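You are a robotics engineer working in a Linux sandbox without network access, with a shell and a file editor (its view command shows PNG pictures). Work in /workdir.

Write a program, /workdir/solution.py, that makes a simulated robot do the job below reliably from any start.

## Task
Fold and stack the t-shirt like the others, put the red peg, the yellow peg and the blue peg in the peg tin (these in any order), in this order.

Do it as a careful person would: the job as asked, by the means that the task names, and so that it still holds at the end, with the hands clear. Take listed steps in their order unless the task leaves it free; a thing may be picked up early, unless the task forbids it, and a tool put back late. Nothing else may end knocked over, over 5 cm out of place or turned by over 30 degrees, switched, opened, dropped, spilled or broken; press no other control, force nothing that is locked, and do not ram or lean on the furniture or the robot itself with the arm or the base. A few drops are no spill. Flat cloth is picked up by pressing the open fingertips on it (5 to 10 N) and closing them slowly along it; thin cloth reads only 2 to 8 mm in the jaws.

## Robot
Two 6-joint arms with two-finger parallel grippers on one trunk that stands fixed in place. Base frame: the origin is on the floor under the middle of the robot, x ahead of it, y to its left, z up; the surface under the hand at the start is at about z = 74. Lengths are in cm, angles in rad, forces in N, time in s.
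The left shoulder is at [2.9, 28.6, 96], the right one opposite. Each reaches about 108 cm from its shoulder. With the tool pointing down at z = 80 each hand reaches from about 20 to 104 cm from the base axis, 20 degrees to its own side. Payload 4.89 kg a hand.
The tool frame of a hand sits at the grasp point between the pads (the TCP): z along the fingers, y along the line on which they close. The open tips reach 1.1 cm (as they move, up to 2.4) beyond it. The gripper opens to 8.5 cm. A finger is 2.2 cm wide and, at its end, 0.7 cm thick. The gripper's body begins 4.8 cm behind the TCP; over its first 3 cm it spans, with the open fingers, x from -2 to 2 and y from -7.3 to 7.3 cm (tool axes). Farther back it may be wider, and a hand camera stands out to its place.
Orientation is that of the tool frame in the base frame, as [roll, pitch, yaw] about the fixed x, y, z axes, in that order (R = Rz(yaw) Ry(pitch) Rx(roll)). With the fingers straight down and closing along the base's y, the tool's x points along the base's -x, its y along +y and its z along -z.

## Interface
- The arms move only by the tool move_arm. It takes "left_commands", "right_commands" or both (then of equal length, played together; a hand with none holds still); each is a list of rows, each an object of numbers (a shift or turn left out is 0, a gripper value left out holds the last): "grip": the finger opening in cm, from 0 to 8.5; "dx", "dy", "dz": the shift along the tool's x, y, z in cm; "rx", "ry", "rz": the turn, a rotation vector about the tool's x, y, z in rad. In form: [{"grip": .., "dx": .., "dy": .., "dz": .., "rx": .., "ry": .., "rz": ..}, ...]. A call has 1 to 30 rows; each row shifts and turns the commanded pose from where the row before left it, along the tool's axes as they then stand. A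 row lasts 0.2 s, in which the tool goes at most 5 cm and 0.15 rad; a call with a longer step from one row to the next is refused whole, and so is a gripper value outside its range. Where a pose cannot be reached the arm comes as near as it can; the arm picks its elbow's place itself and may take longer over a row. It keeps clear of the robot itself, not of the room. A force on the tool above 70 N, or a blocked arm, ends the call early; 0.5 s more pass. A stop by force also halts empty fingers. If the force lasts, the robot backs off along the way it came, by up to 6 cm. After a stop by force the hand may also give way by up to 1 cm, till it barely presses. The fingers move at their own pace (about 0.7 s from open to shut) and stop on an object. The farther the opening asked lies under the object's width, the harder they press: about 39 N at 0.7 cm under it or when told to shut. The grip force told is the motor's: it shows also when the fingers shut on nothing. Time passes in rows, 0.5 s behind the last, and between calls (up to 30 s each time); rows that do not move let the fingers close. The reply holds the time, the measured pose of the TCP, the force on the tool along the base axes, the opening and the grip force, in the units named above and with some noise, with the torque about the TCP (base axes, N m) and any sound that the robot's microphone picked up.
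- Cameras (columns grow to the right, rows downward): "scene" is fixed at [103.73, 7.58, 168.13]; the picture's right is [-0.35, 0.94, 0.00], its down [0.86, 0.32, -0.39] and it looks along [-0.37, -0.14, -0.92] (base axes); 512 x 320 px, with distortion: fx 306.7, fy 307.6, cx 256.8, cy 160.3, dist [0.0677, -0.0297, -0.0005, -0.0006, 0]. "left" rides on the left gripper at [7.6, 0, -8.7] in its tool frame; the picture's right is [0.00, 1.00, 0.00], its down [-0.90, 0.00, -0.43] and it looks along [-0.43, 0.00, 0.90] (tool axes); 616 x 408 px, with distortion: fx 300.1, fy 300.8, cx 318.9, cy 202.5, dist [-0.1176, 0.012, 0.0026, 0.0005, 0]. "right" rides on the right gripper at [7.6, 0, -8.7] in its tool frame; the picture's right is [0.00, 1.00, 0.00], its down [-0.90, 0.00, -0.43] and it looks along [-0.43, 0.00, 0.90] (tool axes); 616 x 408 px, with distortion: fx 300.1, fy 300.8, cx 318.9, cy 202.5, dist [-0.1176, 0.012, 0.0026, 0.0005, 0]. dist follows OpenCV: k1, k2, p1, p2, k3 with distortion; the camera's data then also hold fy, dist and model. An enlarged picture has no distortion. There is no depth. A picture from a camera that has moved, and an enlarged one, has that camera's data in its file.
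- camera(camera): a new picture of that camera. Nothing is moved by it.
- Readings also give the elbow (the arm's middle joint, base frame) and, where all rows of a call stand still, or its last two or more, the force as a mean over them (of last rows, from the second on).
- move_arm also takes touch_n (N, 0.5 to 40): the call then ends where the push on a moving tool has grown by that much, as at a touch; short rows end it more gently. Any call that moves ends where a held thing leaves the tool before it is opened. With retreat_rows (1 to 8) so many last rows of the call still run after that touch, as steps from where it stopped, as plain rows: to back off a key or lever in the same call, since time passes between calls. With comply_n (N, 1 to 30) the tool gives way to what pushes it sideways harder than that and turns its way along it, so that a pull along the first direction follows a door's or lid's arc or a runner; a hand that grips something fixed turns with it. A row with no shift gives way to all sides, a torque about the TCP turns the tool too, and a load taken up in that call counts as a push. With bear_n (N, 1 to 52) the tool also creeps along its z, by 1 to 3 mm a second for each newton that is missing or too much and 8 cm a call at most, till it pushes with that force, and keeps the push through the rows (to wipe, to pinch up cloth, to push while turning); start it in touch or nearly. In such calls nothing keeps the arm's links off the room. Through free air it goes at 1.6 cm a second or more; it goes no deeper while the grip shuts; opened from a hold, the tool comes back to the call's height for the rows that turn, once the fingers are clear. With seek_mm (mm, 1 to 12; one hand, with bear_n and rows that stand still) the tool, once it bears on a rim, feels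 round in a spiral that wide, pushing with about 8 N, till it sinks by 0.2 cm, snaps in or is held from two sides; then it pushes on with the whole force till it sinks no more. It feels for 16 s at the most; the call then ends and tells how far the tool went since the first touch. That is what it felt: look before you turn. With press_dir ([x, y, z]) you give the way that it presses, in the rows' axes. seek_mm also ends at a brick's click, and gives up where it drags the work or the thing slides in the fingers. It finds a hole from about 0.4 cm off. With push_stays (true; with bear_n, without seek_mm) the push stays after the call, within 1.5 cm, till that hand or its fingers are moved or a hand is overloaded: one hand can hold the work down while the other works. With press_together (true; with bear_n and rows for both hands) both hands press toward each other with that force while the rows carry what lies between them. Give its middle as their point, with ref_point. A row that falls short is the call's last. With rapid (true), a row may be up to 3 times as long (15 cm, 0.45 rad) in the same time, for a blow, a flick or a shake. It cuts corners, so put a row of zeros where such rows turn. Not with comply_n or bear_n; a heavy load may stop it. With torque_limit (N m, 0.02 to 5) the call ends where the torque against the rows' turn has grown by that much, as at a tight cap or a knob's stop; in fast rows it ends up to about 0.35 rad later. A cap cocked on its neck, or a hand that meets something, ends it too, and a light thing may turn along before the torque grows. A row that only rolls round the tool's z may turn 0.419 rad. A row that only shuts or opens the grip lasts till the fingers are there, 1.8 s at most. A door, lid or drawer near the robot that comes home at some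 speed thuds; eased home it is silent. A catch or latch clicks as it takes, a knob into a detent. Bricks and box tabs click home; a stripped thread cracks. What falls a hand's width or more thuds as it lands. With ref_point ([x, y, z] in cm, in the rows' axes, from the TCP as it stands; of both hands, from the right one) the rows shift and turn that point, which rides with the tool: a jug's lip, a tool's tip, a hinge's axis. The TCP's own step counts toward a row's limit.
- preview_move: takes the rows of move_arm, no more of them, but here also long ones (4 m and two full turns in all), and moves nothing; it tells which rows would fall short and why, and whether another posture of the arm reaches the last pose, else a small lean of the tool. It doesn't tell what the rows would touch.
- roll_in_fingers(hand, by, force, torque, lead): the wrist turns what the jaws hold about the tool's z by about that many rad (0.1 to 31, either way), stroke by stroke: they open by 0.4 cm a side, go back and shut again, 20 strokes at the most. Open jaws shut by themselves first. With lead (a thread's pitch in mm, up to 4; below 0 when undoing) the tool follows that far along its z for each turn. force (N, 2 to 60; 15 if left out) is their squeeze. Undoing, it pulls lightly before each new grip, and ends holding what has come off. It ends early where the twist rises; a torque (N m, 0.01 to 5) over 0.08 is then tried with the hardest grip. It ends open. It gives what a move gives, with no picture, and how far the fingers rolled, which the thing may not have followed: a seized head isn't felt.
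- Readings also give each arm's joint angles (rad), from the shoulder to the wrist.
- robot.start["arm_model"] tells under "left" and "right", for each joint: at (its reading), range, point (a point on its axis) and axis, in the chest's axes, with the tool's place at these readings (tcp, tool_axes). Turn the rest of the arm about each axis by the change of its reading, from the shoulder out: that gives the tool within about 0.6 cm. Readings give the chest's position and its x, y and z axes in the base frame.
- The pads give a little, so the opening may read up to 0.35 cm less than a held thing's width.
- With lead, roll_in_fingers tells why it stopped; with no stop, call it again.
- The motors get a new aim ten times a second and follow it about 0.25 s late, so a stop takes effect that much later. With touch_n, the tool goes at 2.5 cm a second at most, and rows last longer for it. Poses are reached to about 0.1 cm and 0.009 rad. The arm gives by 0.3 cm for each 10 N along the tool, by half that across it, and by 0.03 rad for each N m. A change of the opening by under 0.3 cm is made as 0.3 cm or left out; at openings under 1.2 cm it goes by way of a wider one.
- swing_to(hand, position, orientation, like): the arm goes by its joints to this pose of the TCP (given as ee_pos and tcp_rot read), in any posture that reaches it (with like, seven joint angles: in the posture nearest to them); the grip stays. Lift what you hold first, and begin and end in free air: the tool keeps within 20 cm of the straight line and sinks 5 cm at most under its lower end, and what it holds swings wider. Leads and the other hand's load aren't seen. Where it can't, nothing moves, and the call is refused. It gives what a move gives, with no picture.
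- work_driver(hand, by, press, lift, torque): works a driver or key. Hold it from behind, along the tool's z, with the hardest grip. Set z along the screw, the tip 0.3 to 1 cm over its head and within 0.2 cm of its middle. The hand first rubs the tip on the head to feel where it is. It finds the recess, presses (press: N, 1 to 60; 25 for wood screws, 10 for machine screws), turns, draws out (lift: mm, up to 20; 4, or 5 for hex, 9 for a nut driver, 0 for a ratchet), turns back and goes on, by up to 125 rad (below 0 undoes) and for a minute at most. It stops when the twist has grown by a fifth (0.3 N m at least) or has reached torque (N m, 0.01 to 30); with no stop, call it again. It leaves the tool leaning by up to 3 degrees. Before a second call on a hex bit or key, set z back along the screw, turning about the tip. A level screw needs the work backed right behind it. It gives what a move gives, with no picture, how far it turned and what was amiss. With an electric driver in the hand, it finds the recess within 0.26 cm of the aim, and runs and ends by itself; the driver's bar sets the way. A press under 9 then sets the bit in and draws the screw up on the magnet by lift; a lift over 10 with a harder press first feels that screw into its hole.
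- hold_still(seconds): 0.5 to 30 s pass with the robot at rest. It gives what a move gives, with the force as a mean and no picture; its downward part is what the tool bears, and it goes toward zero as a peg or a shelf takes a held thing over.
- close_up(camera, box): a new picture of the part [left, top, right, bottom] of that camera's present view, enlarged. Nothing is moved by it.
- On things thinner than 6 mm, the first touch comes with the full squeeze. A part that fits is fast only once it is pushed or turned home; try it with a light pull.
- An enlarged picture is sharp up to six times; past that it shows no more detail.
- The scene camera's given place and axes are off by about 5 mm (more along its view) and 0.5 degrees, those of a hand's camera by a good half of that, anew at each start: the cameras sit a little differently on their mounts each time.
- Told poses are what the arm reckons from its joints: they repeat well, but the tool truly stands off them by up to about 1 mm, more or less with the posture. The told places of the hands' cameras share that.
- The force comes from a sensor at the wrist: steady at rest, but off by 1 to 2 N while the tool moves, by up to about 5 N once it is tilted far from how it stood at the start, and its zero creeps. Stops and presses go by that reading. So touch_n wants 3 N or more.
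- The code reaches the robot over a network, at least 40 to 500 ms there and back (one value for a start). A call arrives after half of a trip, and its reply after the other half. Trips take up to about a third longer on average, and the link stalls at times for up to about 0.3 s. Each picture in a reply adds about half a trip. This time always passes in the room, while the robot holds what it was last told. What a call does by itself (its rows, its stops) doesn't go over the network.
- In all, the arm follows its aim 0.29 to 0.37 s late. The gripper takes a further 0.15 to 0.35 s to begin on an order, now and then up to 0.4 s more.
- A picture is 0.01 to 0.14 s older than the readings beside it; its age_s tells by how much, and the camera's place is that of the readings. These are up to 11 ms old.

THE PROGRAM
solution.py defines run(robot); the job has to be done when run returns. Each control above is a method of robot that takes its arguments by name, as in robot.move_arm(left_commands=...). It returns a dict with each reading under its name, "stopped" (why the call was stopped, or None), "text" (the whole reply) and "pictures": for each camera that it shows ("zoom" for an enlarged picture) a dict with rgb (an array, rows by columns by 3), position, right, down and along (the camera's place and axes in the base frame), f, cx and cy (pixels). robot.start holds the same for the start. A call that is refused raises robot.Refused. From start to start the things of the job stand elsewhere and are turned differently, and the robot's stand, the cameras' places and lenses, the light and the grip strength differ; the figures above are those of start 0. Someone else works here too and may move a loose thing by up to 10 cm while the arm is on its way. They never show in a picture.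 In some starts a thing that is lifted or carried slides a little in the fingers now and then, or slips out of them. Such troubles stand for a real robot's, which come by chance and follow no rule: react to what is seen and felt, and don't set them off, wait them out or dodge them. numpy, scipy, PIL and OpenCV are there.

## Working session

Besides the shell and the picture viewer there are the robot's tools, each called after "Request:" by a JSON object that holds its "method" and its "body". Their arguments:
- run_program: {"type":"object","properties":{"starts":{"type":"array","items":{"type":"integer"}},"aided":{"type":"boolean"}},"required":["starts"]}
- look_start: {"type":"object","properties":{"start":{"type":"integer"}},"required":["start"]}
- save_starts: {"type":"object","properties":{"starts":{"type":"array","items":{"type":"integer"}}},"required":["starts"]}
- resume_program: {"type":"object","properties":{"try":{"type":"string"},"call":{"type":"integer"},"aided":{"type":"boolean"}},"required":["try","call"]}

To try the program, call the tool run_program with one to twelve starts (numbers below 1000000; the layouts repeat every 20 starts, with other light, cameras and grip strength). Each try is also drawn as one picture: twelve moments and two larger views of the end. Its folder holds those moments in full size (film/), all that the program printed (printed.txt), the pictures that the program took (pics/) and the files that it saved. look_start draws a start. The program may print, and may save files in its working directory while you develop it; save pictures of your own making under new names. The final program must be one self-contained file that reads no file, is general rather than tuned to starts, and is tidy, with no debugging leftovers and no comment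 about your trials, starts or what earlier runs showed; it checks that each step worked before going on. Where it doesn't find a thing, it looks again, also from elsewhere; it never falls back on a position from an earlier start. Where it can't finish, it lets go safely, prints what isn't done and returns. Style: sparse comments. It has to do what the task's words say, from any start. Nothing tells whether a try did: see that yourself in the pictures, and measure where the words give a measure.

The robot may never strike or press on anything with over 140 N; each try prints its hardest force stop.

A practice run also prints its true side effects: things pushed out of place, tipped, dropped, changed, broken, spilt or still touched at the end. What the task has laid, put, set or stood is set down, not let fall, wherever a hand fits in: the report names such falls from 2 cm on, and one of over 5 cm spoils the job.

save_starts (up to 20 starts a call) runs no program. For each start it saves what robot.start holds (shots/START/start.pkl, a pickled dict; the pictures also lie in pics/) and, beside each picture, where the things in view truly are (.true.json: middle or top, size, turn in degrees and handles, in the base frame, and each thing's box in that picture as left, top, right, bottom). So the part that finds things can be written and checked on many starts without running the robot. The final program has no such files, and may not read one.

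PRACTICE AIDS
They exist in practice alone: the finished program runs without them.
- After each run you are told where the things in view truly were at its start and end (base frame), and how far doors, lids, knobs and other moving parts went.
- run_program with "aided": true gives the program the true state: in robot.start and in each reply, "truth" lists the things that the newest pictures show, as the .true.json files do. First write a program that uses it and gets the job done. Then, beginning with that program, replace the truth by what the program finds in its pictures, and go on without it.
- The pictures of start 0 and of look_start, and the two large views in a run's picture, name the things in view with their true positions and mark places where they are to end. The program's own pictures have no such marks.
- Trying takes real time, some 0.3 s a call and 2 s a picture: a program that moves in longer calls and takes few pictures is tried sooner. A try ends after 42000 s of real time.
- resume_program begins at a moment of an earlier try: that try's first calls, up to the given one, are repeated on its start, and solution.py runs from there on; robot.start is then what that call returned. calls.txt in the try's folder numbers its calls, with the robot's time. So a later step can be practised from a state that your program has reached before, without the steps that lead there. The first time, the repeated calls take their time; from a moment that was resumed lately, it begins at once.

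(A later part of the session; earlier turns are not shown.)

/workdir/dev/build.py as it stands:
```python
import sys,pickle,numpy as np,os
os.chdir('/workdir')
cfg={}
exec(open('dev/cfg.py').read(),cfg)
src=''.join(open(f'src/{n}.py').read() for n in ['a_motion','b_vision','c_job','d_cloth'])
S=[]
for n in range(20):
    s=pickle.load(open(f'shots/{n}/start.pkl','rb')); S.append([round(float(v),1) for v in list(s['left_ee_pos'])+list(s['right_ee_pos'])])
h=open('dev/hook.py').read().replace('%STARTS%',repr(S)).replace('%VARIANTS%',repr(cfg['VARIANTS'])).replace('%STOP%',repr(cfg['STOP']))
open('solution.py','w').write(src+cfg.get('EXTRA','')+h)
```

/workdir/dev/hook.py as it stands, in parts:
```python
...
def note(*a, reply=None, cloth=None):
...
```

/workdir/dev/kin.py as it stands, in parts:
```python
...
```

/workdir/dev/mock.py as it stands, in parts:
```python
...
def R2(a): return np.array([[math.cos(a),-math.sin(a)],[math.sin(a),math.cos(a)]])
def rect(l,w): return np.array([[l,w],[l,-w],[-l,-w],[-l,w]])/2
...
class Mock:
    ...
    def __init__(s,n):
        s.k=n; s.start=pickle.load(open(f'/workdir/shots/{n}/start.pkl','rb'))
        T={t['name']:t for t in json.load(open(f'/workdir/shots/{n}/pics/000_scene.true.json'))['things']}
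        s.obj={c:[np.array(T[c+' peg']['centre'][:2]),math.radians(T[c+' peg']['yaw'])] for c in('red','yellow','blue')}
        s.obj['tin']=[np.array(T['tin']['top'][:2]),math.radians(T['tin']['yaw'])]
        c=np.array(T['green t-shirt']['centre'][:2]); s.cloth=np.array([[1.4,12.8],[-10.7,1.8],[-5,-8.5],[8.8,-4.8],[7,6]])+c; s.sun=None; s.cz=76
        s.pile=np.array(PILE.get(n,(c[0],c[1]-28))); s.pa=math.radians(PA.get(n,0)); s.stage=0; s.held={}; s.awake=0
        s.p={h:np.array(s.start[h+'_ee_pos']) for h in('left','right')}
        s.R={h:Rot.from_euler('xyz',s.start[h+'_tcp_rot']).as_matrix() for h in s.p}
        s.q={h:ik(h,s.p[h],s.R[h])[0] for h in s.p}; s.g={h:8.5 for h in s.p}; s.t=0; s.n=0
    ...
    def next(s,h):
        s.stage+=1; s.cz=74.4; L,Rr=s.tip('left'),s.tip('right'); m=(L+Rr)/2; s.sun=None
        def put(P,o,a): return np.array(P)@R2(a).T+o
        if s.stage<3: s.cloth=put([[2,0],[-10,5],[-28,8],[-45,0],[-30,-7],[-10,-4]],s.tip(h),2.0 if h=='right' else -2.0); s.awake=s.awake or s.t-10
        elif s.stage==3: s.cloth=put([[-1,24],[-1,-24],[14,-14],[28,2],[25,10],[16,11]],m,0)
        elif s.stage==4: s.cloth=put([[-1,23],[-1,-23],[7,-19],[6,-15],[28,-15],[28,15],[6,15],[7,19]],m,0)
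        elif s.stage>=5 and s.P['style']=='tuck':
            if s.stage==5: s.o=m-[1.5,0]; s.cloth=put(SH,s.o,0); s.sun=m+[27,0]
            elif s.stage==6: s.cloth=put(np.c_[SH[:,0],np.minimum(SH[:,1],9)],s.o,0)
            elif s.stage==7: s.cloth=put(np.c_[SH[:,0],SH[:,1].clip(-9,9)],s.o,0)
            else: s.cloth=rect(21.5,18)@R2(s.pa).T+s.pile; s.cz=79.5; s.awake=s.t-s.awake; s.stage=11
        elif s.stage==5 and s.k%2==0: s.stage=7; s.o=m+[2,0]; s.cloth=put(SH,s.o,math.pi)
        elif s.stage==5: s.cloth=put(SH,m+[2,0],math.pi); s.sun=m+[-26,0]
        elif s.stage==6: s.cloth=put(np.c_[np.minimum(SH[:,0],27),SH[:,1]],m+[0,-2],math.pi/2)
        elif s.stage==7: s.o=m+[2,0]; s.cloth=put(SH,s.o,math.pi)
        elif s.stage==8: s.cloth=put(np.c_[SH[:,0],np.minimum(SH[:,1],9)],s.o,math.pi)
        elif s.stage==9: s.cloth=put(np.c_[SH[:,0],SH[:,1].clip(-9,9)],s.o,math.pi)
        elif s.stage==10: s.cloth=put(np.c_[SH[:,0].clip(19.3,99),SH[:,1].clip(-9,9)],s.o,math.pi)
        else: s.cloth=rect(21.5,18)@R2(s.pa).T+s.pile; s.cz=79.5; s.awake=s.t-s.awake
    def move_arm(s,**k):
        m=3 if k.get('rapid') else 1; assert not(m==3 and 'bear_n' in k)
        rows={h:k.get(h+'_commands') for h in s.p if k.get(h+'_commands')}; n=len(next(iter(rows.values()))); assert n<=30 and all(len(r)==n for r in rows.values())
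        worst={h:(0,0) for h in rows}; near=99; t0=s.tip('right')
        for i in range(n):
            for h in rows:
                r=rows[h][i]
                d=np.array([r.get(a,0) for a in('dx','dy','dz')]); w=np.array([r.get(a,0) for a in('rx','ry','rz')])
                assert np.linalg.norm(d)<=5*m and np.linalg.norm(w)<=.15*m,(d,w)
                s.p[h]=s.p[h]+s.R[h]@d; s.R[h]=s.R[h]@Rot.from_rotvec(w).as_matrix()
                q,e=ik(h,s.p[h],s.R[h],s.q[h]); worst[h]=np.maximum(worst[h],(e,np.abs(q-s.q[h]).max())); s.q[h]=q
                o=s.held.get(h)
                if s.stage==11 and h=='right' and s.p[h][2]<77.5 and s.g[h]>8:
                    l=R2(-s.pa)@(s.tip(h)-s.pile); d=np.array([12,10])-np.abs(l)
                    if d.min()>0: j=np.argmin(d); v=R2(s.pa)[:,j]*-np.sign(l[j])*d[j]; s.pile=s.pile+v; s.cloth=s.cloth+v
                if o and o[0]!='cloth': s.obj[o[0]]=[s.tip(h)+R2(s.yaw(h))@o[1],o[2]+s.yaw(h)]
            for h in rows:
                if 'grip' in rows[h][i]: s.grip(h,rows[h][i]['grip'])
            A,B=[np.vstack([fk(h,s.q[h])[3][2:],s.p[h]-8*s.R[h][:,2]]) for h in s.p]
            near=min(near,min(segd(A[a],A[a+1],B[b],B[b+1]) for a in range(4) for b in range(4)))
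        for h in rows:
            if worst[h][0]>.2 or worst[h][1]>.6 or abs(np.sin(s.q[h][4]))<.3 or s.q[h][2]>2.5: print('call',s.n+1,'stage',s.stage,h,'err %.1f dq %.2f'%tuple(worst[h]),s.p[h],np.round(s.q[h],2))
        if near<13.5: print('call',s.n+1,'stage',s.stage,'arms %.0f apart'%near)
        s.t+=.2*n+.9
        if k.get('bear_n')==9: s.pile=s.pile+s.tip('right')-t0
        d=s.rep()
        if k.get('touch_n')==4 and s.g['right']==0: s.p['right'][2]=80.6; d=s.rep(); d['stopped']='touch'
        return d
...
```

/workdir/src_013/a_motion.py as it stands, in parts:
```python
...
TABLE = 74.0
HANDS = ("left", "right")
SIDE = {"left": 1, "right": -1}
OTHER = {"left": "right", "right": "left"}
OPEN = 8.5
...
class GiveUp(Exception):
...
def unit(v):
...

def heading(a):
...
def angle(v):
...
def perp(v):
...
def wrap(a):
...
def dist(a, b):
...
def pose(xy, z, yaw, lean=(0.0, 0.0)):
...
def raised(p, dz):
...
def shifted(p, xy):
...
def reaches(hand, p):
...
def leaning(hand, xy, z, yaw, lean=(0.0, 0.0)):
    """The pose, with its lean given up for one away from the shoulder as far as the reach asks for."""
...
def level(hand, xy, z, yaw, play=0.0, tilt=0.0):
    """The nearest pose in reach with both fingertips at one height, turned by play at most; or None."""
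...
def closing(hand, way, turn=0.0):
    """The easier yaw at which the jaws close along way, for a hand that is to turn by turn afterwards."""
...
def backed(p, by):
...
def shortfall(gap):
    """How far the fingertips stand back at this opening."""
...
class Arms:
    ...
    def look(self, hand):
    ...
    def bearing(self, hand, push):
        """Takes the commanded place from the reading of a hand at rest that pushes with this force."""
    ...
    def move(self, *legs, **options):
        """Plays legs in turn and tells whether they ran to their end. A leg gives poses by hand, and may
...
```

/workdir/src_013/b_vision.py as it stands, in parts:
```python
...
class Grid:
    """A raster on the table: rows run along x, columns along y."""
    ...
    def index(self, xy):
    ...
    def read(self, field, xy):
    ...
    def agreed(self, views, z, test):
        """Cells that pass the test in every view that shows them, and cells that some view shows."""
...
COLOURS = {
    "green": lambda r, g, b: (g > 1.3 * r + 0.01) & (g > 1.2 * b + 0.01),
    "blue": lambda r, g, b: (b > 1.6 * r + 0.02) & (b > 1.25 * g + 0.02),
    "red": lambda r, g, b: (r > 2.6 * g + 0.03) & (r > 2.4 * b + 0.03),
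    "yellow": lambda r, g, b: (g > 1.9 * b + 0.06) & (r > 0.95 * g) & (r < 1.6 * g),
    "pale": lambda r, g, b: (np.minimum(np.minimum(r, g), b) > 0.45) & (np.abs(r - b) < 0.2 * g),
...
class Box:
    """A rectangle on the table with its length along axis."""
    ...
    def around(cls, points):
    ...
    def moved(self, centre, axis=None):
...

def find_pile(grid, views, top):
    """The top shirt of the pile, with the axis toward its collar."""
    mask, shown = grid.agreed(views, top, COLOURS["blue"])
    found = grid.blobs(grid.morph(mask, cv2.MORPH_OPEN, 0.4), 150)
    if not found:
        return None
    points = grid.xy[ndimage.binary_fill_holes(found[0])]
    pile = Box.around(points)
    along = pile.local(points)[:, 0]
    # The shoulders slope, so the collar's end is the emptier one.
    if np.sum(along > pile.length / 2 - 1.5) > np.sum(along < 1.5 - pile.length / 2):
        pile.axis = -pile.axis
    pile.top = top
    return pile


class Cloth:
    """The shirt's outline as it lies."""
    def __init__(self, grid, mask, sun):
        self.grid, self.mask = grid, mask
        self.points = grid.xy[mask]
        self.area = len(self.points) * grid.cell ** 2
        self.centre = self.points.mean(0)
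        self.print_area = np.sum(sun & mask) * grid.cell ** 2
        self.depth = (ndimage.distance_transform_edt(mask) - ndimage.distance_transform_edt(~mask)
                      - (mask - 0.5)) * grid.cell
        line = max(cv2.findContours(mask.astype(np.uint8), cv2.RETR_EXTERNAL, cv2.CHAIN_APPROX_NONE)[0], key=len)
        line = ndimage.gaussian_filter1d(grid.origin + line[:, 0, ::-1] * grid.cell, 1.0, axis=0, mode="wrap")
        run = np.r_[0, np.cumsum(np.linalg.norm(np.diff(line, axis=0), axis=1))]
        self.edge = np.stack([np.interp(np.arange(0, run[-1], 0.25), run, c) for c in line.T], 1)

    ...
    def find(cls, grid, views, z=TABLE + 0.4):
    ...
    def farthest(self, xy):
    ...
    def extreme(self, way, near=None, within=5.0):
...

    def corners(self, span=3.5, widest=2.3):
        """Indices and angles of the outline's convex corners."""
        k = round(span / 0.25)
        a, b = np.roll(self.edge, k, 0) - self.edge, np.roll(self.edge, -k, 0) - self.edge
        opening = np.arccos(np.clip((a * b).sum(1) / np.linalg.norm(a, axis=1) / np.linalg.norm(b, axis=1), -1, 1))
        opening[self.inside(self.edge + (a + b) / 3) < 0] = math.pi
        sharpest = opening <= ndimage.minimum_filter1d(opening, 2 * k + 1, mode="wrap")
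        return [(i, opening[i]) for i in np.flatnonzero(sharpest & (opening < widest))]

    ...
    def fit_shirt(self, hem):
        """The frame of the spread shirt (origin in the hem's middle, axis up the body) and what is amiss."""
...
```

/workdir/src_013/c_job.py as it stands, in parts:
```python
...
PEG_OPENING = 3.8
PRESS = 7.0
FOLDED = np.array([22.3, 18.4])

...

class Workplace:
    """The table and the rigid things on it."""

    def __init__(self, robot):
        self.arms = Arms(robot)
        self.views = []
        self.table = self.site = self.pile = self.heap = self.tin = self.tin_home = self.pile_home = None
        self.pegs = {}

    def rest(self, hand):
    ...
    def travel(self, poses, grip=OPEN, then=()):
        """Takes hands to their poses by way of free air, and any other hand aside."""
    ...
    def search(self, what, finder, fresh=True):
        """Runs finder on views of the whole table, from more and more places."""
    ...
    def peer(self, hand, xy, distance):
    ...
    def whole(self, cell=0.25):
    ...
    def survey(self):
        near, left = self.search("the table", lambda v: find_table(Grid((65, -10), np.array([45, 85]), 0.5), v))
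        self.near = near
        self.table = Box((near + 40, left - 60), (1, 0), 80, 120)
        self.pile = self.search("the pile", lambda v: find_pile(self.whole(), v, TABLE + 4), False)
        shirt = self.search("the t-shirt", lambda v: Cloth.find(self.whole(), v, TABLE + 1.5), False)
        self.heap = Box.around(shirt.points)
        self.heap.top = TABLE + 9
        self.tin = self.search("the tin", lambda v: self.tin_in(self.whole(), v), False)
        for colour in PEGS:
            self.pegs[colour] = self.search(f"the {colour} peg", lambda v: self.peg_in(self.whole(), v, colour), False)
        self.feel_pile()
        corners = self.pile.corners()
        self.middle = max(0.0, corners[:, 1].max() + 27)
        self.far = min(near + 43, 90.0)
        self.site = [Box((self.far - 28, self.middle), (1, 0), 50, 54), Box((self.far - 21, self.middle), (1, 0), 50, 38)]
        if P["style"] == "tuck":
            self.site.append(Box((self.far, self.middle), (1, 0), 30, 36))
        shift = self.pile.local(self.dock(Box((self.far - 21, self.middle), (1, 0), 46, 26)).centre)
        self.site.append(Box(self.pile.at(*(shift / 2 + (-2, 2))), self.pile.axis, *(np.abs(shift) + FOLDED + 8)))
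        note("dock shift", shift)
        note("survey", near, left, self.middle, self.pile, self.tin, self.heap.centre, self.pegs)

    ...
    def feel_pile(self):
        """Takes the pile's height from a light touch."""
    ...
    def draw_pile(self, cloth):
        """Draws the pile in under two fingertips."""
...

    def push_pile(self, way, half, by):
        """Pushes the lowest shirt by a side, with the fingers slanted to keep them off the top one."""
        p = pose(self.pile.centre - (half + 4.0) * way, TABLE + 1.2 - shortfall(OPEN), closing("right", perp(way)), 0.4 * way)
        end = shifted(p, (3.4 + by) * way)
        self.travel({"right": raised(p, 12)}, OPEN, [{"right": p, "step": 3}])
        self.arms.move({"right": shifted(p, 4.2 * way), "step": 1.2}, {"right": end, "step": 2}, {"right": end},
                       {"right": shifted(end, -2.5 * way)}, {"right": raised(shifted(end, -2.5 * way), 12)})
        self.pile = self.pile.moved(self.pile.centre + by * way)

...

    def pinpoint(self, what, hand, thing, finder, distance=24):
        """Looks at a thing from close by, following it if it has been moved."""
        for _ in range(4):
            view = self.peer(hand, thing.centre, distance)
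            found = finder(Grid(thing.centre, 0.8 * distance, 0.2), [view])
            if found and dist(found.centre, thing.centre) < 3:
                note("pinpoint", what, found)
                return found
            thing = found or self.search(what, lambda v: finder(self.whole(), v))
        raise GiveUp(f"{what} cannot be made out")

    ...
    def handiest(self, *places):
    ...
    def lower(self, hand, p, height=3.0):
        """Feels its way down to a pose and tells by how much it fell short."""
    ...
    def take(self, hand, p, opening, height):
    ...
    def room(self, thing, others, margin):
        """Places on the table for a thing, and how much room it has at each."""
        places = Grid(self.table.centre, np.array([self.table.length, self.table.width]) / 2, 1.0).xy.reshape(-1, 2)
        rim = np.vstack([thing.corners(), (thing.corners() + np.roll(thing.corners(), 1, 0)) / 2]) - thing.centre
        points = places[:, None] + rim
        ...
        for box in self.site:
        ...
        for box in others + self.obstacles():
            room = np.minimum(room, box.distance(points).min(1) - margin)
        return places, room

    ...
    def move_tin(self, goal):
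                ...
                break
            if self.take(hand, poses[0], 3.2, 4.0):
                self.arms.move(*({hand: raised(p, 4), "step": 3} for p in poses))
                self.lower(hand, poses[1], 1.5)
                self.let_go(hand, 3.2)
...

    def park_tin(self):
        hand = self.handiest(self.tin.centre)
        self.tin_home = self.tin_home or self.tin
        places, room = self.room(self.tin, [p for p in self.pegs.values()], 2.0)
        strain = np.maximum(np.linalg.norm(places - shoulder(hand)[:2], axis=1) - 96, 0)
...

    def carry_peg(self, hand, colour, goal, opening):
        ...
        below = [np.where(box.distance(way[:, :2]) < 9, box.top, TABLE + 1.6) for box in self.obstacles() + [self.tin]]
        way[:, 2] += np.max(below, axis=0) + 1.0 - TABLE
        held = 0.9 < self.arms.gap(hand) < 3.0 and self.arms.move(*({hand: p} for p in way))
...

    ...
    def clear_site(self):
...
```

```bash
cd /workdir; python3 - <<'E'
import re
def sub(path, old, new, count=1):
    s=open(path).read()
    assert old in s, (path, old[:60])
    open(path,'w').write(s.replace(old,new,count))

b='src/b_vision.py'
sub(b,'''def find_pile(grid, views, top):
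    """The top shirt of the pile, with the axis toward its collar."""
    mask, shown = grid.agreed(views, top, COLOURS["blue"])
''','''def is_stacked(r, g, b):
    return COLOURS["green"](r, g, b) | COLOURS["blue"](r, g, b)


def find_pile(grid, views, top, test=COLOURS["blue"]):
    """The top of the pile, with the axis toward its collar."""
    mask = grid.agreed(views, top, test)[0]
''')
sub(b,'''        self.print_area = np.sum(sun & mask) * grid.cell ** 2
''','''        self.print = grid.xy[sun & mask]
        self.print_area = len(self.print) * grid.cell ** 2
''')
sub(b,'''    def corners(self, span=3.5, widest=2.3):''','''    def box(self, way):
        """The least rectangle around it, with the axis that lies nearest to way."""
        box = Box.around(self.points)
        turn = wrap(4 * (angle(box.axis) - angle(way))) / 4
        box = box.moved(box.centre, heading(angle(way) + turn))
        box.length, box.width = np.ptp(box.local(self.points), axis=0)
        return box

    def bulge(self, box):
        """How far anything sticks out of the sides or the foot of a folded shirt."""
        local = box.local(self.points)
        worst = 0.0
        for out, along, size in ((local[:, 1], 0, box.length), (-local[:, 1], 0, box.length), (-local[:, 0], 1, box.width)):
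            edge = [out[np.abs(local[:, along] - t) < 0.5].max(initial=0) for t in np.linspace(-0.35, 0.35, 12) * size]
            worst = max(worst, out.max() - np.median(edge))
        return worst

    def corners(self, span=3.5, widest=2.3):''')

c='src/c_job.py'
s=open(c).read()
i,j=s.index('FOLDED = np.array'),s.index('class Workplace')
s=s[:i]+'\n\n'+s[j:]
open(c,'w').write(s)
sub(c,'''        if P["style"] == "tuck":
            self.site.append(Box((self.far, self.middle), (1, 0), 30, 36))
''','')
sub(c,'''        self.site.append(Box(self.pile.at(*(shift / 2 + (-2, 2))), self.pile.axis, *(np.abs(shift) + FOLDED + 8)))
''','''        self.site.append(Box(self.pile.at(*(shift / 2 + (-2, 2))), self.pile.axis, *(np.abs(shift) + self.size + 7)))
''')
sub(c,'''        self.feel_pile()
        corners = self.pile.corners()
        self.middle = max(0.0, corners[:, 1].max() + 27)
''','''        self.feel_pile()
        self.size = np.array([self.pile.length, self.pile.width]) + 2 * ROUNDING
        self.middle = max(0.0, self.pile.corners()[:, 1].max() + 27)
''')
sub(c,'''PRESS = 7.0
''','''ROUNDING = 0.55    # of a folded shirt's edge, beyond what its top shows
''')
s=open(c).read()
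i,j=s.index('    def push_pile'),s.index('    def pinpoint(self')
s=s[:i]+'''    def push_pile(self, way, half, shift):
        """Pushes the lowest shirt by the middle of a side; tells whether that was possible."""
        p = level("right", self.pile.centre - (half + 4.0) * way, TABLE + 0.3 - shortfall(OPEN),
                  closing("right", perp(way)), tilt=0.2 * math.copysign(1, way @ heading(closing("right", perp(way)))))
        if p is None:
            return False
        touch = shifted(p, 3.1 * way)
        end = shifted(touch, shift)
        if not reaches("right", end):
            return False
        self.travel({"right": raised(p, 12)})
        if self.lower("right", p, 5) > 0.7:
            return False
        clear = shifted(end, -2.5 * way)
        self.arms.move({"right": touch, "step": 1.0}, {"right": end, "step": 1.5}, {"right": end},
                       {"right": clear}, {"right": raised(clear, 12)})
        self.pile = self.pile.moved(self.pile.centre + shift)
        stack = find_pile(Grid(self.pile.centre, 28, 0.25), [self.peer("right", self.pile.centre, 34)], self.pile.top, is_stacked)
        note("pushed", self.pile, stack)
        if stack and stack.length < self.size[0] + 4 and stack.width < self.size[1] + 4:
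            self.pile = self.pile.moved(stack.centre)
        return True

    def return_pile(self):
        home = self.pile_home
        if home is None:
            return
        for _ in range(7):
            along, across = -home.local(self.pile.centre)
            if abs(across) > max(0.2 * along, 2.0) and self.push_pile(
                    np.sign(across) * perp(home.axis), self.size[1] / 2, across * perp(home.axis)):
                continue
            part = along if along < 19 else along - 10
            aside = np.clip(across, -0.3 * part, 0.3 * part)
            if along < 1.8 or not self.push_pile(home.axis, self.size[0] / 2, part * home.axis + aside * perp(home.axis)):
                break
        if dist(self.pile.centre, home.centre) > 4:
            raise GiveUp("the pile is not back in its place")

'''+s[j:]
open(c,'w').write(s)
sub(c,'''            if self.take(hand, poses[0], 3.2, 4.0):
''','''            if self.take(hand, poses[0], 3.2, 4.0):
                self.tin_home = self.tin_home or self.tin
''')
sub(c,'''        self.tin_home = self.tin_home or self.tin
        places, room''','''        places, room''')
sub(c,"np.max(below, axis=0) + 1.0 - TABLE","np.max(below, axis=0) + 0.8 - TABLE")
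E
cat > src/d_cloth.py <<'E'


X, Y = np.array([1.0, 0.0]), np.array([0.0, 1.0])
PRESS = 7.0
TIP_GAP, HEM_GAP = 3.5, 3.0
P = dict(fold_deep=1.5, half=0.25, hold="fold", pick_gap=4.5, pick_bite=2.8, pick_in=1.8, stretch=0.5)


class Slipped(Exception):
    pass


class Untidy(Exception):
    pass


class Laundry(Workplace):
    """The work on the t-shirt."""

    def __init__(self, robot):
        super().__init__(robot)
        self.lays_left = 26

    def see_shirt(self, at=None):
        at = np.array([self.far - 22, self.middle]) if at is None else at
        views = []
        for _ in range(3):
            self.travel({h: leaning(h, at + (-5.0, 16.0 * SIDE[h]), 125, 0.0) for h in HANDS})
            views += [self.arms.look(h) for h in HANDS]
            cloth = Cloth.find(Grid(at, np.array([42, 50]), 0.25), views)
            if cloth is None:
                at = self.search("the t-shirt", lambda v: Cloth.find(self.whole(), v)).centre
                views = []
            elif len(cloth.unseen) > 30:
                at = at + 12 * unit(cloth.unseen.mean(0) - at)
            else:
                break
        if cloth is None:
            raise GiveUp("the t-shirt cannot be made out")
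        note("cloth", round(cloth.area), round(cloth.print_area, 1), cloth.centre, cloth=cloth)
        return cloth

    def holding(self):
        return [h for h in HANDS if 0.06 < self.arms.gap(h) < 2.2]

    def carry(self, *legs):
        if not self.arms.move(*legs):
            raise Slipped

    def pinch(self, spots, gap, turn=0.0, follow=0.0, top=TABLE, tilts=None):
        """Pinches the cloth at a place for each hand, closing along the way given with it.
        With follow, the finger on that way's side stays where it is, so the cloth isn't pulled."""
        down = {h: level(h, xy, top + 0.7 - shortfall(gap), closing(h, way, turn), 0.6, (tilts or {}).get(h, 0.0))
                for h, (xy, way) in spots.items()}
        if any(p is None for p in down.values()):
            raise GiveUp("the t-shirt is out of reach")
        note("pinch", down)
        self.travel({h: raised(p, 7) for h, p in down.items()}, gap, [{**down, "step": 3.5}])
        shut = {h: shifted(p, follow * gap / 2 * spots[h][1]) for h, p in down.items()}
        self.arms.move({**down, "rows": 4}, {**shut, "grip": 0.0}, {**shut, "rows": 2 if follow else 1}, bear_n=PRESS)
        for h in spots:
            self.arms.bearing(h, PRESS)
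        if any(h not in self.holding() for h in spots):
            self.release(spots)
            raise Slipped

    def release(self, hands, opening=3.6):
        here = {h: self.arms.aim[h] for h in hands}
        clear = {h: backed(p, 4) for h, p in here.items()}
        self.arms.move({**here, "grip": opening}, clear,
                       {h: leaning(h, p[:2], p[2] + 9, p[3], 0.5 * p[4:]) for h, p in clear.items()})

    def trail(self, hand, length):
        """Lifts the shirt by what the hand holds and lays it out across the site; gives its two ends."""
        start = np.array([self.far - 9, self.middle + 23 * SIDE[hand]])
        end = np.array([self.far - 28, self.middle - 21 * SIDE[hand]])
        p = self.arms.aim[hand]
        yaw = closing(hand, perp(end - start))
        path = [leaning(hand, start + t * (end - start), TABLE + z, yaw)
                for t, z in ((0, length), (0.42, length - 15), (0.86, 4), (1, 1.2))]
        self.carry({hand: leaning(hand, p[:2], TABLE + 0.7 * length, p[3]), "step": 6}, {hand: path[0], "step": 6},
                   {hand: path[0], "rows": 2})
        self.carry(*({hand: p, "step": 5.5} for p in path[1:]))
        self.release([hand])
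        return start, end

    def lay(self, left, right, gap, path, line=Y, stretch=False):
        """Lifts the shirt by two places and draws it down along a path of (x, y, height) for the hands' middle."""
        across = unit(left - right)
        turn = wrap(angle(line) - angle(across))
        self.pinch({"left": (left, perp(across)), "right": (right, perp(across))}, gap, turn)
        span = dist(*(self.arms.aim[h][:2] for h in HANDS))
        yaws = {h: self.arms.aim[h][3] + turn for h in HANDS}
        yaws = {h: y + wrap(2 * (angle(line) - y)) / 2 for h, y in yaws.items()}

        def both(point, span, step):
            return {**{h: leaning(h, point[:2] + SIDE[h] * span / 2 * line, TABLE + point[2], yaws[h]) for h in HANDS},
                    "step": step}

        path = np.array(path, float)
        up = {h: leaning(h, p[:2], TABLE + 0.55 * path[0, 2], p[3]) for h, p in self.arms.aim.items()}
        self.carry({**up, "step": 6}, both(path[0], span, 6), {**both(path[0], span, 4.5), "rows": 2})
        if stretch and span < 45:
            free = self.arms.move(both(path[0], 47, 0.5), touch_n=3.5)
            if len(self.holding()) < 2:
                raise Slipped
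            span = max(dist(*(self.arms.aim[h][:2] for h in HANDS)) - (0 if free else 1.5), span)
            note("span", span, free)
        self.carry(*(both(point, span, 4.2) for point in path[0 if stretch else 1:]))
        return [path[-1, :2] + SIDE[h] * span / 2 * line for h in HANDS]

    def unpinch(self, way):
        """Opens the fingers on the table, so that one of them strokes the pinched pleat out along way."""
        low = {h: raised(self.arms.aim[h], -0.6) for h in HANDS}
        wide = {h: shifted(p, HEM_GAP / 2 * way) for h, p in low.items()}
        self.arms.move({**low, "rows": 3}, {**wide, "grip": HEM_GAP + 0.3}, wide, bear_n=4)
        for h in HANDS:
            self.arms.bearing(h, 4)
        self.arms.move({h: raised(self.arms.aim[h], 12) for h in HANDS})

    def lay_by_tips(self, a, b):
        a, b = sorted((tip - 1.8 * way for tip, way in (a, b)), key=lambda xy: -xy[1])
        path = [(self.far + dx, self.middle, z) for dx, z in ((1, 35), (-31, 5), (-35, 1.2))]
        ends = self.lay(a, b, TIP_GAP, path, stretch=True)
        self.release(HANDS)
        return ends

    def hem_spots(self, hem):
        a, b, up = hem
        return [corner + 1.5 * unit(other - corner) + (0.8 + HEM_GAP / 2) * up for corner, other in ((a, b), (b, a))]

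    def lay_by_hem(self, left, right):
        """Draws the shirt in over the table's edge, so that it ends smooth with its collar near."""
        path = [(self.far - 1.5 - back, self.middle, z) for back, z in ((38, 44), (47, 42), (46, 31), (6, 4), (0, 1.0))]
        self.lay(left, right, HEM_GAP, path)
        self.unpinch(X)

    def turn_over(self, left, right):
        """Lays the hem down end-on, so that the hands can change corners."""
        path = [(self.far - 19, self.middle + dy, z) for dy, z in ((14, 42), (8, 22), (-4, 5), (-10, 1.0))]
        near, far = self.lay(left, right, HEM_GAP, path, -X)
        self.unpinch(-Y)
        cloth = self.see_shirt()
        hem = cloth.hem() or (cloth.extreme(X - Y, far, 4)[0], cloth.extreme(-X - Y, near, 4)[0], Y)
        self.lay_by_hem(*sorted(self.hem_spots(hem), key=lambda xy: -xy[0]))

    def put_down(self):
        """Lets go of the shirt, low over the table and well in from its edge."""
        held = self.holding()
        note("put down", held)
        if held:
            low = {h: self.arms.aim[h].copy() for h in held}
            if any(p[2] > TABLE + 8 for p in low.values()):
                self.arms.move({h: raised(self.arms.aim[h], 0) if h in held else self.rest(h) for h in HANDS})
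                for h, p in low.items():
                    p[:] = leaning(h, (self.far - 12, self.middle + 10 * SIDE[h]), TABLE + 25, p[3])
                self.arms.move(low)
                self.arms.move({h: raised(p, -21) for h, p in low.items()})
        self.release(held or HANDS)

    def recover(self):
        """After a slip: lays out what one hand still holds and gives its ends, or else just lets go."""
        held = self.holding()
        if len(held) == 1 and self.arms.aim[held[0]][2] > TABLE + 8:
            self.arms.move({OTHER[held[0]]: self.rest(OTHER[held[0]]), "step": 9})
            try:
                return self.trail(held[0], 52)
            except Slipped:
                pass
        self.put_down()
        return None

    def spread(self, at):
        """Works the shirt out until it lies smooth on its face, collar near; gives its frame and outline.
        Hung twice by a far tip, it shows a sleeve and the opposite hem corner; laid by these and then by the
        sleeves, it shows its hem."""
        stage, ends, leeway = 0, None, 0
        while self.lays_left > 0:
            self.lays_left -= 1
            cloth, at, self.heap = self.see_shirt(at), None, None
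            hem = cloth.hem()
            try:
                if hem and abs(unit(hem[0] - hem[1])[1]) > 0.35:
                    shirt, misfit, sleeve = cloth.fit_shirt(hem)
                    note("fit", shirt, misfit, sleeve)
                    placed = dist(shirt.centre, (self.far, self.middle)) < 5 and shirt.axis[0] < -0.97
                    face_up = cloth.print_area > 3
                    if placed and not face_up and misfit < min(1.9 + 0.3 * leeway, 2.6) and sleeve > 25 - 15 * leeway:
                        return shirt, cloth
                    spots = sorted(self.hem_spots(hem), key=lambda xy: -xy[1])
                    if placed and face_up:
                        self.turn_over(*spots)
                    else:
                        self.lay_by_hem(*spots)
                    stage, ends, leeway = 0, None, leeway + (placed and not face_up and misfit < 3)
                elif stage < 2:
                    tip, way = cloth.farthest(ends[1] if stage else cloth.centre)
                    hand = self.handiest(tip, (self.far - 9, self.middle - 23))
                    self.pinch({hand: (tip - 1.8 * way, perp(way))}, TIP_GAP)
                    stage, ends = stage + 1, self.trail(hand, 52 if stage else 46)
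                elif stage == 2:
                    first = cloth.extreme(ends[1] - ends[0], ends[1])
                    stage, ends = 3, self.lay_by_tips(first, cloth.farthest(first[0]))
                else:
                    tip = cloth.extreme(X)
                    end = max((cloth.extreme(SIDE[h] * Y, xy, 6) for h, xy in zip(HANDS, ends)),
                              key=lambda e: dist(e[0], tip[0]))
                    stage, ends = (stage + 1) % 7, self.lay_by_tips(tip, end)
            except Slipped:
                ends = self.recover()
                stage = 2 if ends else 0
        raise GiveUp("the t-shirt cannot be spread out")

    def fold_over(self, edges, way, gap, inset, top, tilts):
        """Takes places on an edge, each given with a point of its fold line, over that line along way."""
        try:
            self.pinch({h: (xy + (inset + gap / 2) * way, way) for h, (xy, _) in edges.items()}, gap, follow=1.0, tilts=tilts)
        except Slipped:
            return
        legs = []
        for t, rise in ((0.2, 0.36), (0.5, 0.66), (1.0, 0.86), (1.5, 0.62), (1.8, 0.3), (2.0, 0.0)):
            leg = {"step": 3.0}
            for h, (_, line) in edges.items():
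                p = self.arms.aim[h]
                radius = max((line - p[:2]) @ way, 1.5)
                z = TABLE + rise * radius + (0.4 + 0.3 * t) * top + 1.1 * abs(math.sin(p[4:] @ heading(p[3])))
                leg[h] = leaning(h, p[:2] + t * radius * way, z, p[3], p[4:] - 0.4 * t * way)
            legs.append(leg)
        if not self.arms.move(*legs):
            self.arms.move(legs[-1])
        self.release(edges, 2.4)

    def flap(self, shirt, cloth, side):
        """By hand, the hem corner and the sleeve tip that lie beyond this side's fold line, with that line."""
        half, out = self.size[1] / 2 - P["half"], side * perp(shirt.axis)
        along, across = shirt.local(cloth.edge).T
        own = "left" if out[1] > 0 else "right"
        edges = {}
        corner, sleeve = (cloth.tip(side * across - 5 * np.maximum(np.abs(along - u) - within, 0))[0]
                          for u, within in ((1.8, 1.0), (30, 11)))
        if side * shirt.local(corner)[1] > half + 1.2:
            edges[own] = shirt.at(1.8, shirt.local(corner)[1]), shirt.at(0, (half - P["fold_deep"]) * side)
        if side * shirt.local(sleeve)[1] > half + 2.2:
            edges[OTHER[own]] = sleeve - 0.8 * out, shirt.at(0, half * side)
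        return edges, -out, {OTHER[own]: 0.15}

    def fold_sides(self, shirt, cloth):
        for attempt in range(6):
            flaps = [f for f in (self.flap(shirt, cloth, side) for side in (1, -1)) if f[0]]
            if not flaps:
                break
            edges, way, tilts = flaps[0]
            self.fold_over(edges, way, 3.2, -0.6 if attempt < 2 else 0.0, 1.2, tilts)
            cloth = self.see_shirt()
            local = shirt.local(cloth.points)
            rows = [local[np.abs(local[:, 0] - u) < 0.5, 1] for u in range(2, 38, 3)]
            note("folded side", local.min(0), local.max(0), np.array([r.max(initial=0) for r in rows]), np.array([r.min(initial=0) for r in rows]))
        strip = cloth.box(shirt.axis)
        note("strip", strip)
        note("peek", strip.centre, 28)
        if abs(strip.width - self.size[1]) > 2.6 or strip.length < 38:
            raise Untidy
        return strip, cloth

    def fold_up(self, strip, cloth):
        """Folds the hem up to the shoulders."""
        crease, bundle = strip.at(strip.length / 2 - self.size[0] + 0.5), strip
        for _ in range(3):
            edges = {}
            for h in HANDS:
                spot = strip.at(-strip.length / 2, -SIDE[h] * (strip.width / 2 - 2.4))
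                score = -cloth.edge @ strip.axis - 20 * np.maximum(np.abs((cloth.edge - spot) @ perp(strip.axis)) - 1.2, 0)
                beyond = (crease - cloth.tip(score)[0]) @ strip.axis
                if beyond > 5:
                    edges[h] = spot + ((crease - spot) @ strip.axis - beyond) * strip.axis, crease
            if not edges:
                break
            self.fold_over(edges, strip.axis, 3.0, 0.4, 2.2, {h: 0.1 for h in HANDS})
            cloth = self.see_shirt()
            bundle = cloth.box(strip.axis)
        note("bundle", bundle, cloth.bulge(bundle))
        note("peek", bundle.centre, 20)
        if np.abs(self.size - (bundle.length, bundle.width)).max() > 2.8:
            raise Untidy
        return bundle

    def stack(self, bundle):
        """Lifts the bundle by the corners of its crease and lays it on the pile, collar first and face up."""
        span, gap = min(bundle.width, self.size[1]) - 2 * P["pick_in"], P["pick_gap"]
        turn = wrap(angle(self.pile.axis) - angle(-bundle.axis))
        for attempt in range(3):
            try:
                along = P["pick_bite"] - gap / 2 - bundle.length / 2
                self.pinch({h: (bundle.at(along, -SIDE[h] * span / 2), bundle.axis) for h in HANDS}, gap, turn, 1.0)
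                break
            except Slipped:
                if attempt == 2:
                    raise
                bundle = self.see_shirt().box(bundle.axis)
        base, length = dict(self.arms.aim), self.size[0] - 0.5
        path = [{h: leaning(h, self.pile.at(1.6 - length / 2 + along, SIDE[h] * (span + P["stretch"]) / 2), self.pile.top + height,
                            base[h][3] + turn, lean * self.pile.axis) for h in HANDS}
                for along, height, lean in ((length + 1.5, length + 2, 0.0), (length + 0.5, length - 2, 0.0),
                                            (6, 5.5, 0.56), (0, 2.3, 0.8))]
        self.carry({**{h: raised(p, 4) for h, p in base.items()}, "step": 2.5},
                   {**{h: pose(p[:2] + 0.6 * length * bundle.axis, path[0][h][2], p[3]) for h, p in base.items()}, "step": 4},
                   {**path[0], "step": 3.5}, {**path[0], "rows": 3})
        note("peek")
        self.carry(*({**p, "step": 3} for p in path[1:]))
        self.release(HANDS, 2.6)

    def is_neat(self):
        view = self.peer("right", self.pile.centre, 34)
        cloth = Cloth.find(Grid(self.pile.centre, 28, 0.2), [view], self.pile.top + 1)
        if cloth is None:
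            return False
        box, local = cloth.box(self.pile.axis), self.pile.local(cloth.points)
        edges = np.abs([local.max(0) - self.size / 2, local.min(0) + self.size / 2])
        note("stacked", local.min(0), local.max(0), box, cloth.bulge(box), cloth.area / box.length / box.width, cloth.print_area,
             box.local(cloth.print.mean(0)) if len(cloth.print) else None, cloth=cloth)
        note("peek", self.pile.centre, 22)
        return (edges.max() < 2.5 and np.abs(self.size - (box.length, box.width)).max() < 2.4 and cloth.bulge(box) < 1.7
                and cloth.print_area > 12 and abs(box.local(cloth.print.mean(0))[1]) < 2.2)

    def take_off_pile(self):
        for _ in range(3):
            try:
                self.pinch({"right": (self.pile.at(-6.0), self.pile.axis)}, 5.0, top=self.pile.top + 0.5)
                self.trail("right", 40)
                return
            except Slipped:
                self.put_down()
                if dist(self.see_shirt(self.pile.centre).centre, self.pile.centre) > 12:
                    return
        raise GiveUp("the t-shirt is not folded neatly")

    def do_shirt(self):
        self.clear_site()
        at = self.heap.centre
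        for attempt in range(3):
            try:
                bundle = self.fold_up(*self.fold_sides(*self.spread(at)))
                self.draw_pile(bundle)
                self.stack(bundle)
            except (Slipped, Untidy):
                note("failed")
                self.put_down()
                self.return_pile()
            else:
                neat = self.is_neat()
                self.return_pile()
                if neat:
                    return
                if attempt == 2 or self.lays_left < 7 or P.get("once"):
                    break
                self.take_off_pile()
            at = None
        raise GiveUp("the t-shirt is not folded and stacked neatly")


def run(robot):
    job = Laundry(robot)
    try:
        job.survey()
        steps = [[job.do_shirt, job.return_pile], [job.fill_tin]]
    except (GiveUp, robot.Refused) as reason:
        print("Nothing is done:", reason)
        steps = []
    for step in itertools.chain(*steps):
        try:
            step()
        except (GiveUp, robot.Refused) as reason:
            print("Not done:", reason)
            job.put_down()
    job.travel({})
E
```

```text
(no output)
```

```bash
cd /workdir; python3 - <<'E'
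def sub(path, old, new, count=1):
    s=open(path).read()
    assert old in s, (path, old[:60])
    open(path,'w').write(s.replace(old,new,count))
d='src/d_cloth.py'
s=open(d).read()
i,j=s.index('    def put_down'),s.index('    def recover')
s=s[:i]+'''    def put_down(self):
        """Lets go of what the hands hold, low over the table and well in from its edge."""
        held, aim = self.holding(), self.arms.aim
        note("put down", held)
        if any(aim[h][2] > TABLE + 8 for h in held):
            over = {h: leaning(h, (self.far - 14, self.middle + 10 * SIDE[h]), TABLE + 25, aim[h][3]) for h in held}
            self.arms.move({h: over.get(h, self.rest(h)) for h in HANDS})
            self.arms.move({h: raised(p, -23) for h, p in over.items()})
        shut = [h for h in HANDS if self.arms.gap(h) < 2.2]
        if shut:
            self.release(shut)

'''+s[j:]
i,j=s.index('        crease, bundle = strip.at'),s.index('            if not edges:\n                break\n            self.fold_over(edges, strip.axis')
s=s[:i]+'''        crease, bundle = strip.length / 2 - self.size[0] + 0.5, strip
        along, across = strip.local(cloth.points).T
        hem = across[along < 4.5 - strip.length / 2]
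        lanes = {"left": min(hem.min() + 1.4, -6.0), "right": max(hem.max() - 1.4, 6.0)}
        for _ in range(3):
            along, across = strip.local(cloth.points).T
            ends = {h: along[np.abs(across - lane) < 1.0].min(initial=crease) for h, lane in lanes.items()}
            edges = {h: (strip.at(end, lanes[h]), strip.at(crease)) for h, end in ends.items() if end < crease - 5}
'''+s[j:]
open(d,'w').write(s)
sub(d,'hold="fold", ','')
m='dev/mock.py'
s=open(m).read()
i,j=s.index("        elif s.stage>=5 and s.P['style']"),s.index("        elif s.stage==5 and s.k%2==0")
s=s[:i]+s[j:]
s=s.replace("else: s.cloth=rect(21.5,18)@R2(s.pa).T+s.pile; s.cz=79.5; s.awake=s.t-s.awake\n","else: s.cloth=rect(21.5,18 if s.k%3 or s.redo else 22)@R2(s.pa).T+s.pile; s.cz=79.5; s.awake=s.t-s.awake; s.sun=s.pile\n")
s=s.replace("s.stage+=1; s.cz=74.4;","s.redo=s.redo or s.stage==11; s.stage=s.stage%11+1; s.cz=74.4;").replace("s.stage=0; s.held={};","s.stage=0; s.redo=False; s.held={};")
s=s.replace("s.pile=s.pile+v; s.cloth=s.cloth+v","s.pile=s.pile+v; s.cloth=s.cloth+v; s.sun=s.pile").replace("d=np.array([12,10])-np.abs(l)","d=np.array([12.3,10.3])-np.abs(l)")
s=s.replace("s.p[h][2]<77.5 and s.g[h]>8:","s.p[h][2]<76.5 and s.g[h]>8:")
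open(m,'w').write(s)
E
cat > dev/cfg.py <<'E'
VARIANTS={4:dict(once=1),10:dict(once=1),12:dict(once=1),
 5:dict(once=1,fold_deep=2.2),14:dict(once=1,fold_deep=2.2,half=0.55),7:dict(once=1,half=0.55)}
STOP=(900,7200)
EXTRA=''
E
python3 dev/build.py; timeout 550 python3 dev/mock.py 4 10 12 5 14 7 3 | cut -c1-220
```

```text
missed left [47.9 44.8]
missed right [ 79.7 -46.7]
call 141 stage 10 right err 0.0 dq 0.26 [ 55.1 -29.6  82.4] [-0.   0.6  2.5  3.9  1.6 -1.6]
start 4 t 354 cloth 153 stage 11 pile [ 0.1 -0.1] dock shift [-15.  18.] park tin [96. 17.] 1.99 park peg red left [69. 33.] 4.95 park peg yellow left [84. 32.] 4.0 park peg blue left [54. 33.] 4.43 dock Box(66.8,-22.6 -
missed left [48.1 45.1]
missed right [ 71.1 -61.2]
call 198 stage 11 right err 0.0 dq 0.02 [ 43.5 -41.3  76.7] [-0.3  0.2  2.5  2.8  1.6 -0.3]
call 199 stage 11 right err 0.0 dq 0.00 [ 43.5 -41.3  76.7] [-0.3  0.2  2.5  2.8  1.6 -0.3]
start 10 t 355 cloth 154 stage 11 pile [-0.1  0.1] dock shift [-0. 33.] park tin [90.5  5.5] 2.01 park peg red left [89.5 21.5] 4.22 park peg yellow left [ 44.5 -32.5] park peg blue left [ 43.5 -41.5] 3 dock Box(69.0,-22
missed left [48.1 45. ]
missed right [ 79.7 -62. ]
call 141 stage 10 right err 0.0 dq 0.26 [ 55.1 -29.9  82.4] [-0.   0.6  2.5  3.9  1.5 -1.6]
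Not done: the t-shirt is not folded and stacked neatly
start 12 t 365 cloth 154 stage 11 pile [ 0.1 -0. ] dock shift [-15.  33.] park tin [103.  -8.] 1.61 park peg red left [95. 28.] 4.06 park peg yellow right [68. 30.] 1. park peg blue right [56. 30.] 1.34 dock Box(66.6,-23
missed left [48.  44.8]
missed right [ 84.5 -48.9]
call 45 stage 0 left err 0.0 dq 0.67 [ 80.5  -0.  100.4] [ 0.4  1.   0.4  1.4  1.6 -0.2]
call 163 stage 11 arms 13 apart
start 5 t 379 cloth 190 stage 11 pile [0.1 0. ] dock shift [-9. 24.] park tin [93.5 27.5] 2.51 park peg red left [66.5 32.5] 4.45 park peg yellow left [52.5 31.5] 3 park peg blue left [80.5 35.5] 2.7 dock Box(72.1,-21.5 
missed left [48.1 44.9]
missed right [ 72.2 -52.4]
call 141 stage 10 right err 0.0 dq 0.24 [ 53.  -31.4  82.4] [ 0.1  0.6  2.5  3.9  1.9 -1.3]
call 153 stage 11 right err 0.0 dq 0.16 [ 44.7 -43.2  80.6] [-0.4  0.1  2.6  2.8  1.6 -0.1]
call 154 stage 11 right err 0.0 dq 0.02 [ 44.7 -43.2  75.6] [-0.4  0.3  2.6  3.1  1.6 -0.1]
start 14 t 359 cloth 153 stage 11 pile [0.1 0.1] dock shift [-15.  18.] park tin [92.5 19.5] 2.49 park peg red left [74.5 30.5] 1.95 park peg yellow left [53.5 30.5] 1 park peg blue left [86.5 31.5] 0.9 dock Box(66.4,-28
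missed left [48.  44.8]
missed right [ 71.3 -35.2]
call 149 stage 10 right err 0.0 dq 0.26 [ 55.7 -30.   82.4] [-0.   0.6  2.5  3.9  1.5 -1.6]
start 7 t 368 cloth 187 stage 11 pile [ 0.2 -0.1] dock shift [-9.  9.] park tin [87.5 29.5] 2.47 park peg yellow left [49.5 33.5] 4 park peg blue left [85.5 44.5] 4.1 dock Box(67.4,-23.1 -0deg 21.8x17.
missed left [48.  45.2]
missed right [ 91.3 -50.2]
call 140 stage 10 right err 0.0 dq 0.25 [ 55.5 -36.4  82.4] [-0.4  0.6  2.6  3.9  1.1 -2. ]
call 155 stage 11 right err 0.0 dq 0.61 [ 85.9 -52.4 110.5] [-0.3  0.8  0.5  1.3  1.6 -0.2]
call 157 stage 11 right err 0.0 dq 0.62 [ 70.5 -56.3  87.6] [-0.5  0.5  1.8  2.4  1.4 -0.7]
Not done: the t-shirt is not folded and stacked neatly
start 3 t 356 cloth 190 stage 11 pile [-0.  0.] dock shift [-24.  27.] park peg yellow left [58.5 33. ] 3 park peg blue left [93.5 22. ] 1.9 dock Box(65.2,-26.7 14deg 21.8x17.
```

```bash
cd /workdir; timeout 550 python3 dev/mock.py 3 | cut -c1-160; grep -E "^(pushed|stacked|bundle|strip|put down|failed|pinch)" /tmp/mock/log.txt | cut -c1-200 | tail -32
```

```text
missed left [48.  45.2]
missed right [ 91.3 -50.2]
call 140 stage 10 right err 0.0 dq 0.25 [ 55.5 -36.4  82.4] [-0.4  0.6  2.6  3.9  1.1 -2. ]
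call 155 stage 11 right err 0.0 dq 0.61 [ 85.9 -52.4 110.5] [-0.3  0.8  0.5  1.3  1.6 -0.2]
call 157 stage 11 right err 0.0 dq 0.62 [ 70.5 -56.3  87.6] [-0.5  0.5  1.8  2.4  1.4 -0.7]
call 257 stage 10 right err 0.0 dq 0.25 [ 55.5 -36.3  82.4] [-0.4  0.6  2.6  3.9  1.1 -2. ]
call 272 stage 11 right err 0.0 dq 0.61 [ 85.9 -52.4 110.5] [-0.3  0.8  0.5  1.3  1.6 -0.2]
call 274 stage 11 right err 0.0 dq 0.62 [ 70.4 -56.3  87.6] [-0.5  0.5  1.8  2.4  1.4 -0.7]
start 3 t 593 cloth 297 stage 11 pile [-0.  0.] dock shift [-24.  27.] park peg yellow left [58.5 33. ] 3 park peg blue left [93.5 22. ] 1.9 dock Box(65.2,-26.7
pinch {left:[62.2 20.5 74.5|-1.14|0.00 -0.00] right:[79.8 -17.8 74.5|2.00|-0.00 0.00]}
pinch {left:[81.1 2.5 74.5|-2.38|-0.00 -0.00] right:[55.1 -22.1 74.5|0.76|0.00 0.00]}
pinch {left:[80.5 13.3 74.5|-1.57|-0.00 -0.00] right:[80.5 -13.3 74.5|1.57|0.00 0.00]}
pinch {left:[89.8 13.3 74.5|-1.57|-0.00 -0.00] right:[89.7 -13.4 74.5|-1.57|-0.00 -0.00]}
pinch {left:[84.3 -11.1 74.8|-0.00|0.25 -0.00] right:[57.6 -11.0 74.5|-0.00|0.00 -0.00]}
pinch {right:[90.4 -14.0 74.5|-0.00|0.00 -0.00] left:[62.9 -22.0 74.7|-0.00|0.15 -0.00]}
pinch {left:[90.4 14.0 74.5|-0.00|0.00 -0.00] right:[62.9 22.0 74.7|-0.00|0.15 -0.00]}
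strip Box(71.6,0.0 180deg 40.8x18.0 top 74.0)
pinch {left:[90.1 7.6 74.6|-1.57|0.00 -0.10] right:[90.1 -7.6 74.6|1.57|0.00 0.10]}
bundle Box(61.9,0.0 180deg 21.8x18.0 top 74.0) 0.00
pinch {left:[72.2 7.2 74.3|-1.57|0.00 -0.00] right:[72.2 -7.2 74.3|1.57|0.00 0.00]}
stacked [-11.  -11.2] [10.9 11.2] Box(64.7,-26.4 14deg 21.9x22.3 top 74.0) 0.05 1.00 21.28 [-0.1 -0. ] map12
pushed Box(72.1,-55.9 14deg 21.8x17.8 top 78.2) Box(72.2,-55.9 104deg 22.9x22.3 top 78.2)
pushed Box(86.0,-52.4 14deg 21.8x17.8 top 78.2) Box(86.1,-52.4 104deg 22.9x22.3 top 78.2)
pushed Box(95.7,-50.0 14deg 21.8x17.8 top 78.2) Box(96.0,-50.0 104deg 22.9x22.5 top 78.2)
pinch {right:[90.2 -51.5 79.0|1.82|-0.00 0.00]}
pinch {right:[62.1 20.5 74.5|1.93|-0.00 0.00]}
pinch {right:[79.8 -17.8 74.5|1.99|-0.00 0.00]}
pinch {left:[55.7 48.6 74.5|-1.30|0.00 -0.00] right:[64.2 17.9 74.5|1.84|-0.00 0.00]}
pinch {left:[80.5 13.3 74.5|-1.57|-0.00 -0.00] right:[80.5 -13.3 74.5|1.57|0.00 0.00]}
pinch {left:[89.8 13.3 74.5|-1.57|-0.00 -0.00] right:[89.7 -13.4 74.5|-1.57|-0.00 -0.00]}
pinch {left:[84.3 -11.1 74.8|-0.00|0.25 -0.00] right:[57.6 -11.0 74.5|-0.00|0.00 -0.00]}
pinch {right:[90.4 -14.0 74.5|-0.00|0.00 -0.00] left:[62.9 -22.0 74.7|-0.00|0.15 -0.00]}
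pinch {left:[90.4 14.0 74.5|-0.00|0.00 -0.00] right:[62.9 22.0 74.7|-0.00|0.15 -0.00]}
strip Box(71.6,0.0 180deg 40.8x18.0 top 74.0)
pinch {left:[90.1 7.6 74.6|-1.57|0.00 -0.10] right:[90.1 -7.6 74.6|1.57|0.00 0.10]}
bundle Box(61.9,0.0 180deg 21.8x18.0 top 74.0) 0.00
pinch {left:[72.2 7.2 74.3|-1.57|-0.00 -0.00] right:[72.2 -7.2 74.3|1.57|0.00 0.00]}
stacked [-11.   -9.2] [10.8  9.1] Box(64.7,-26.4 14deg 21.8x18.3 top 74.0) 0.00 1.00 21.28 [-0.1  0. ] map23
pushed Box(72.1,-55.9 14deg 21.8x17.9 top 78.2) Box(72.2,-55.9 14deg 22.4x18.8 top 78.2)
pushed Box(86.0,-52.4 14deg 21.8x17.9 top 78.2) Box(86.1,-52.4 -166deg 22.4x18.8 top 78.2)
pushed Box(95.7,-50.0 14deg 21.8x17.9 top 78.2) Box(96.0,-50.0 -166deg 22.5x18.9 top 78.2)
```

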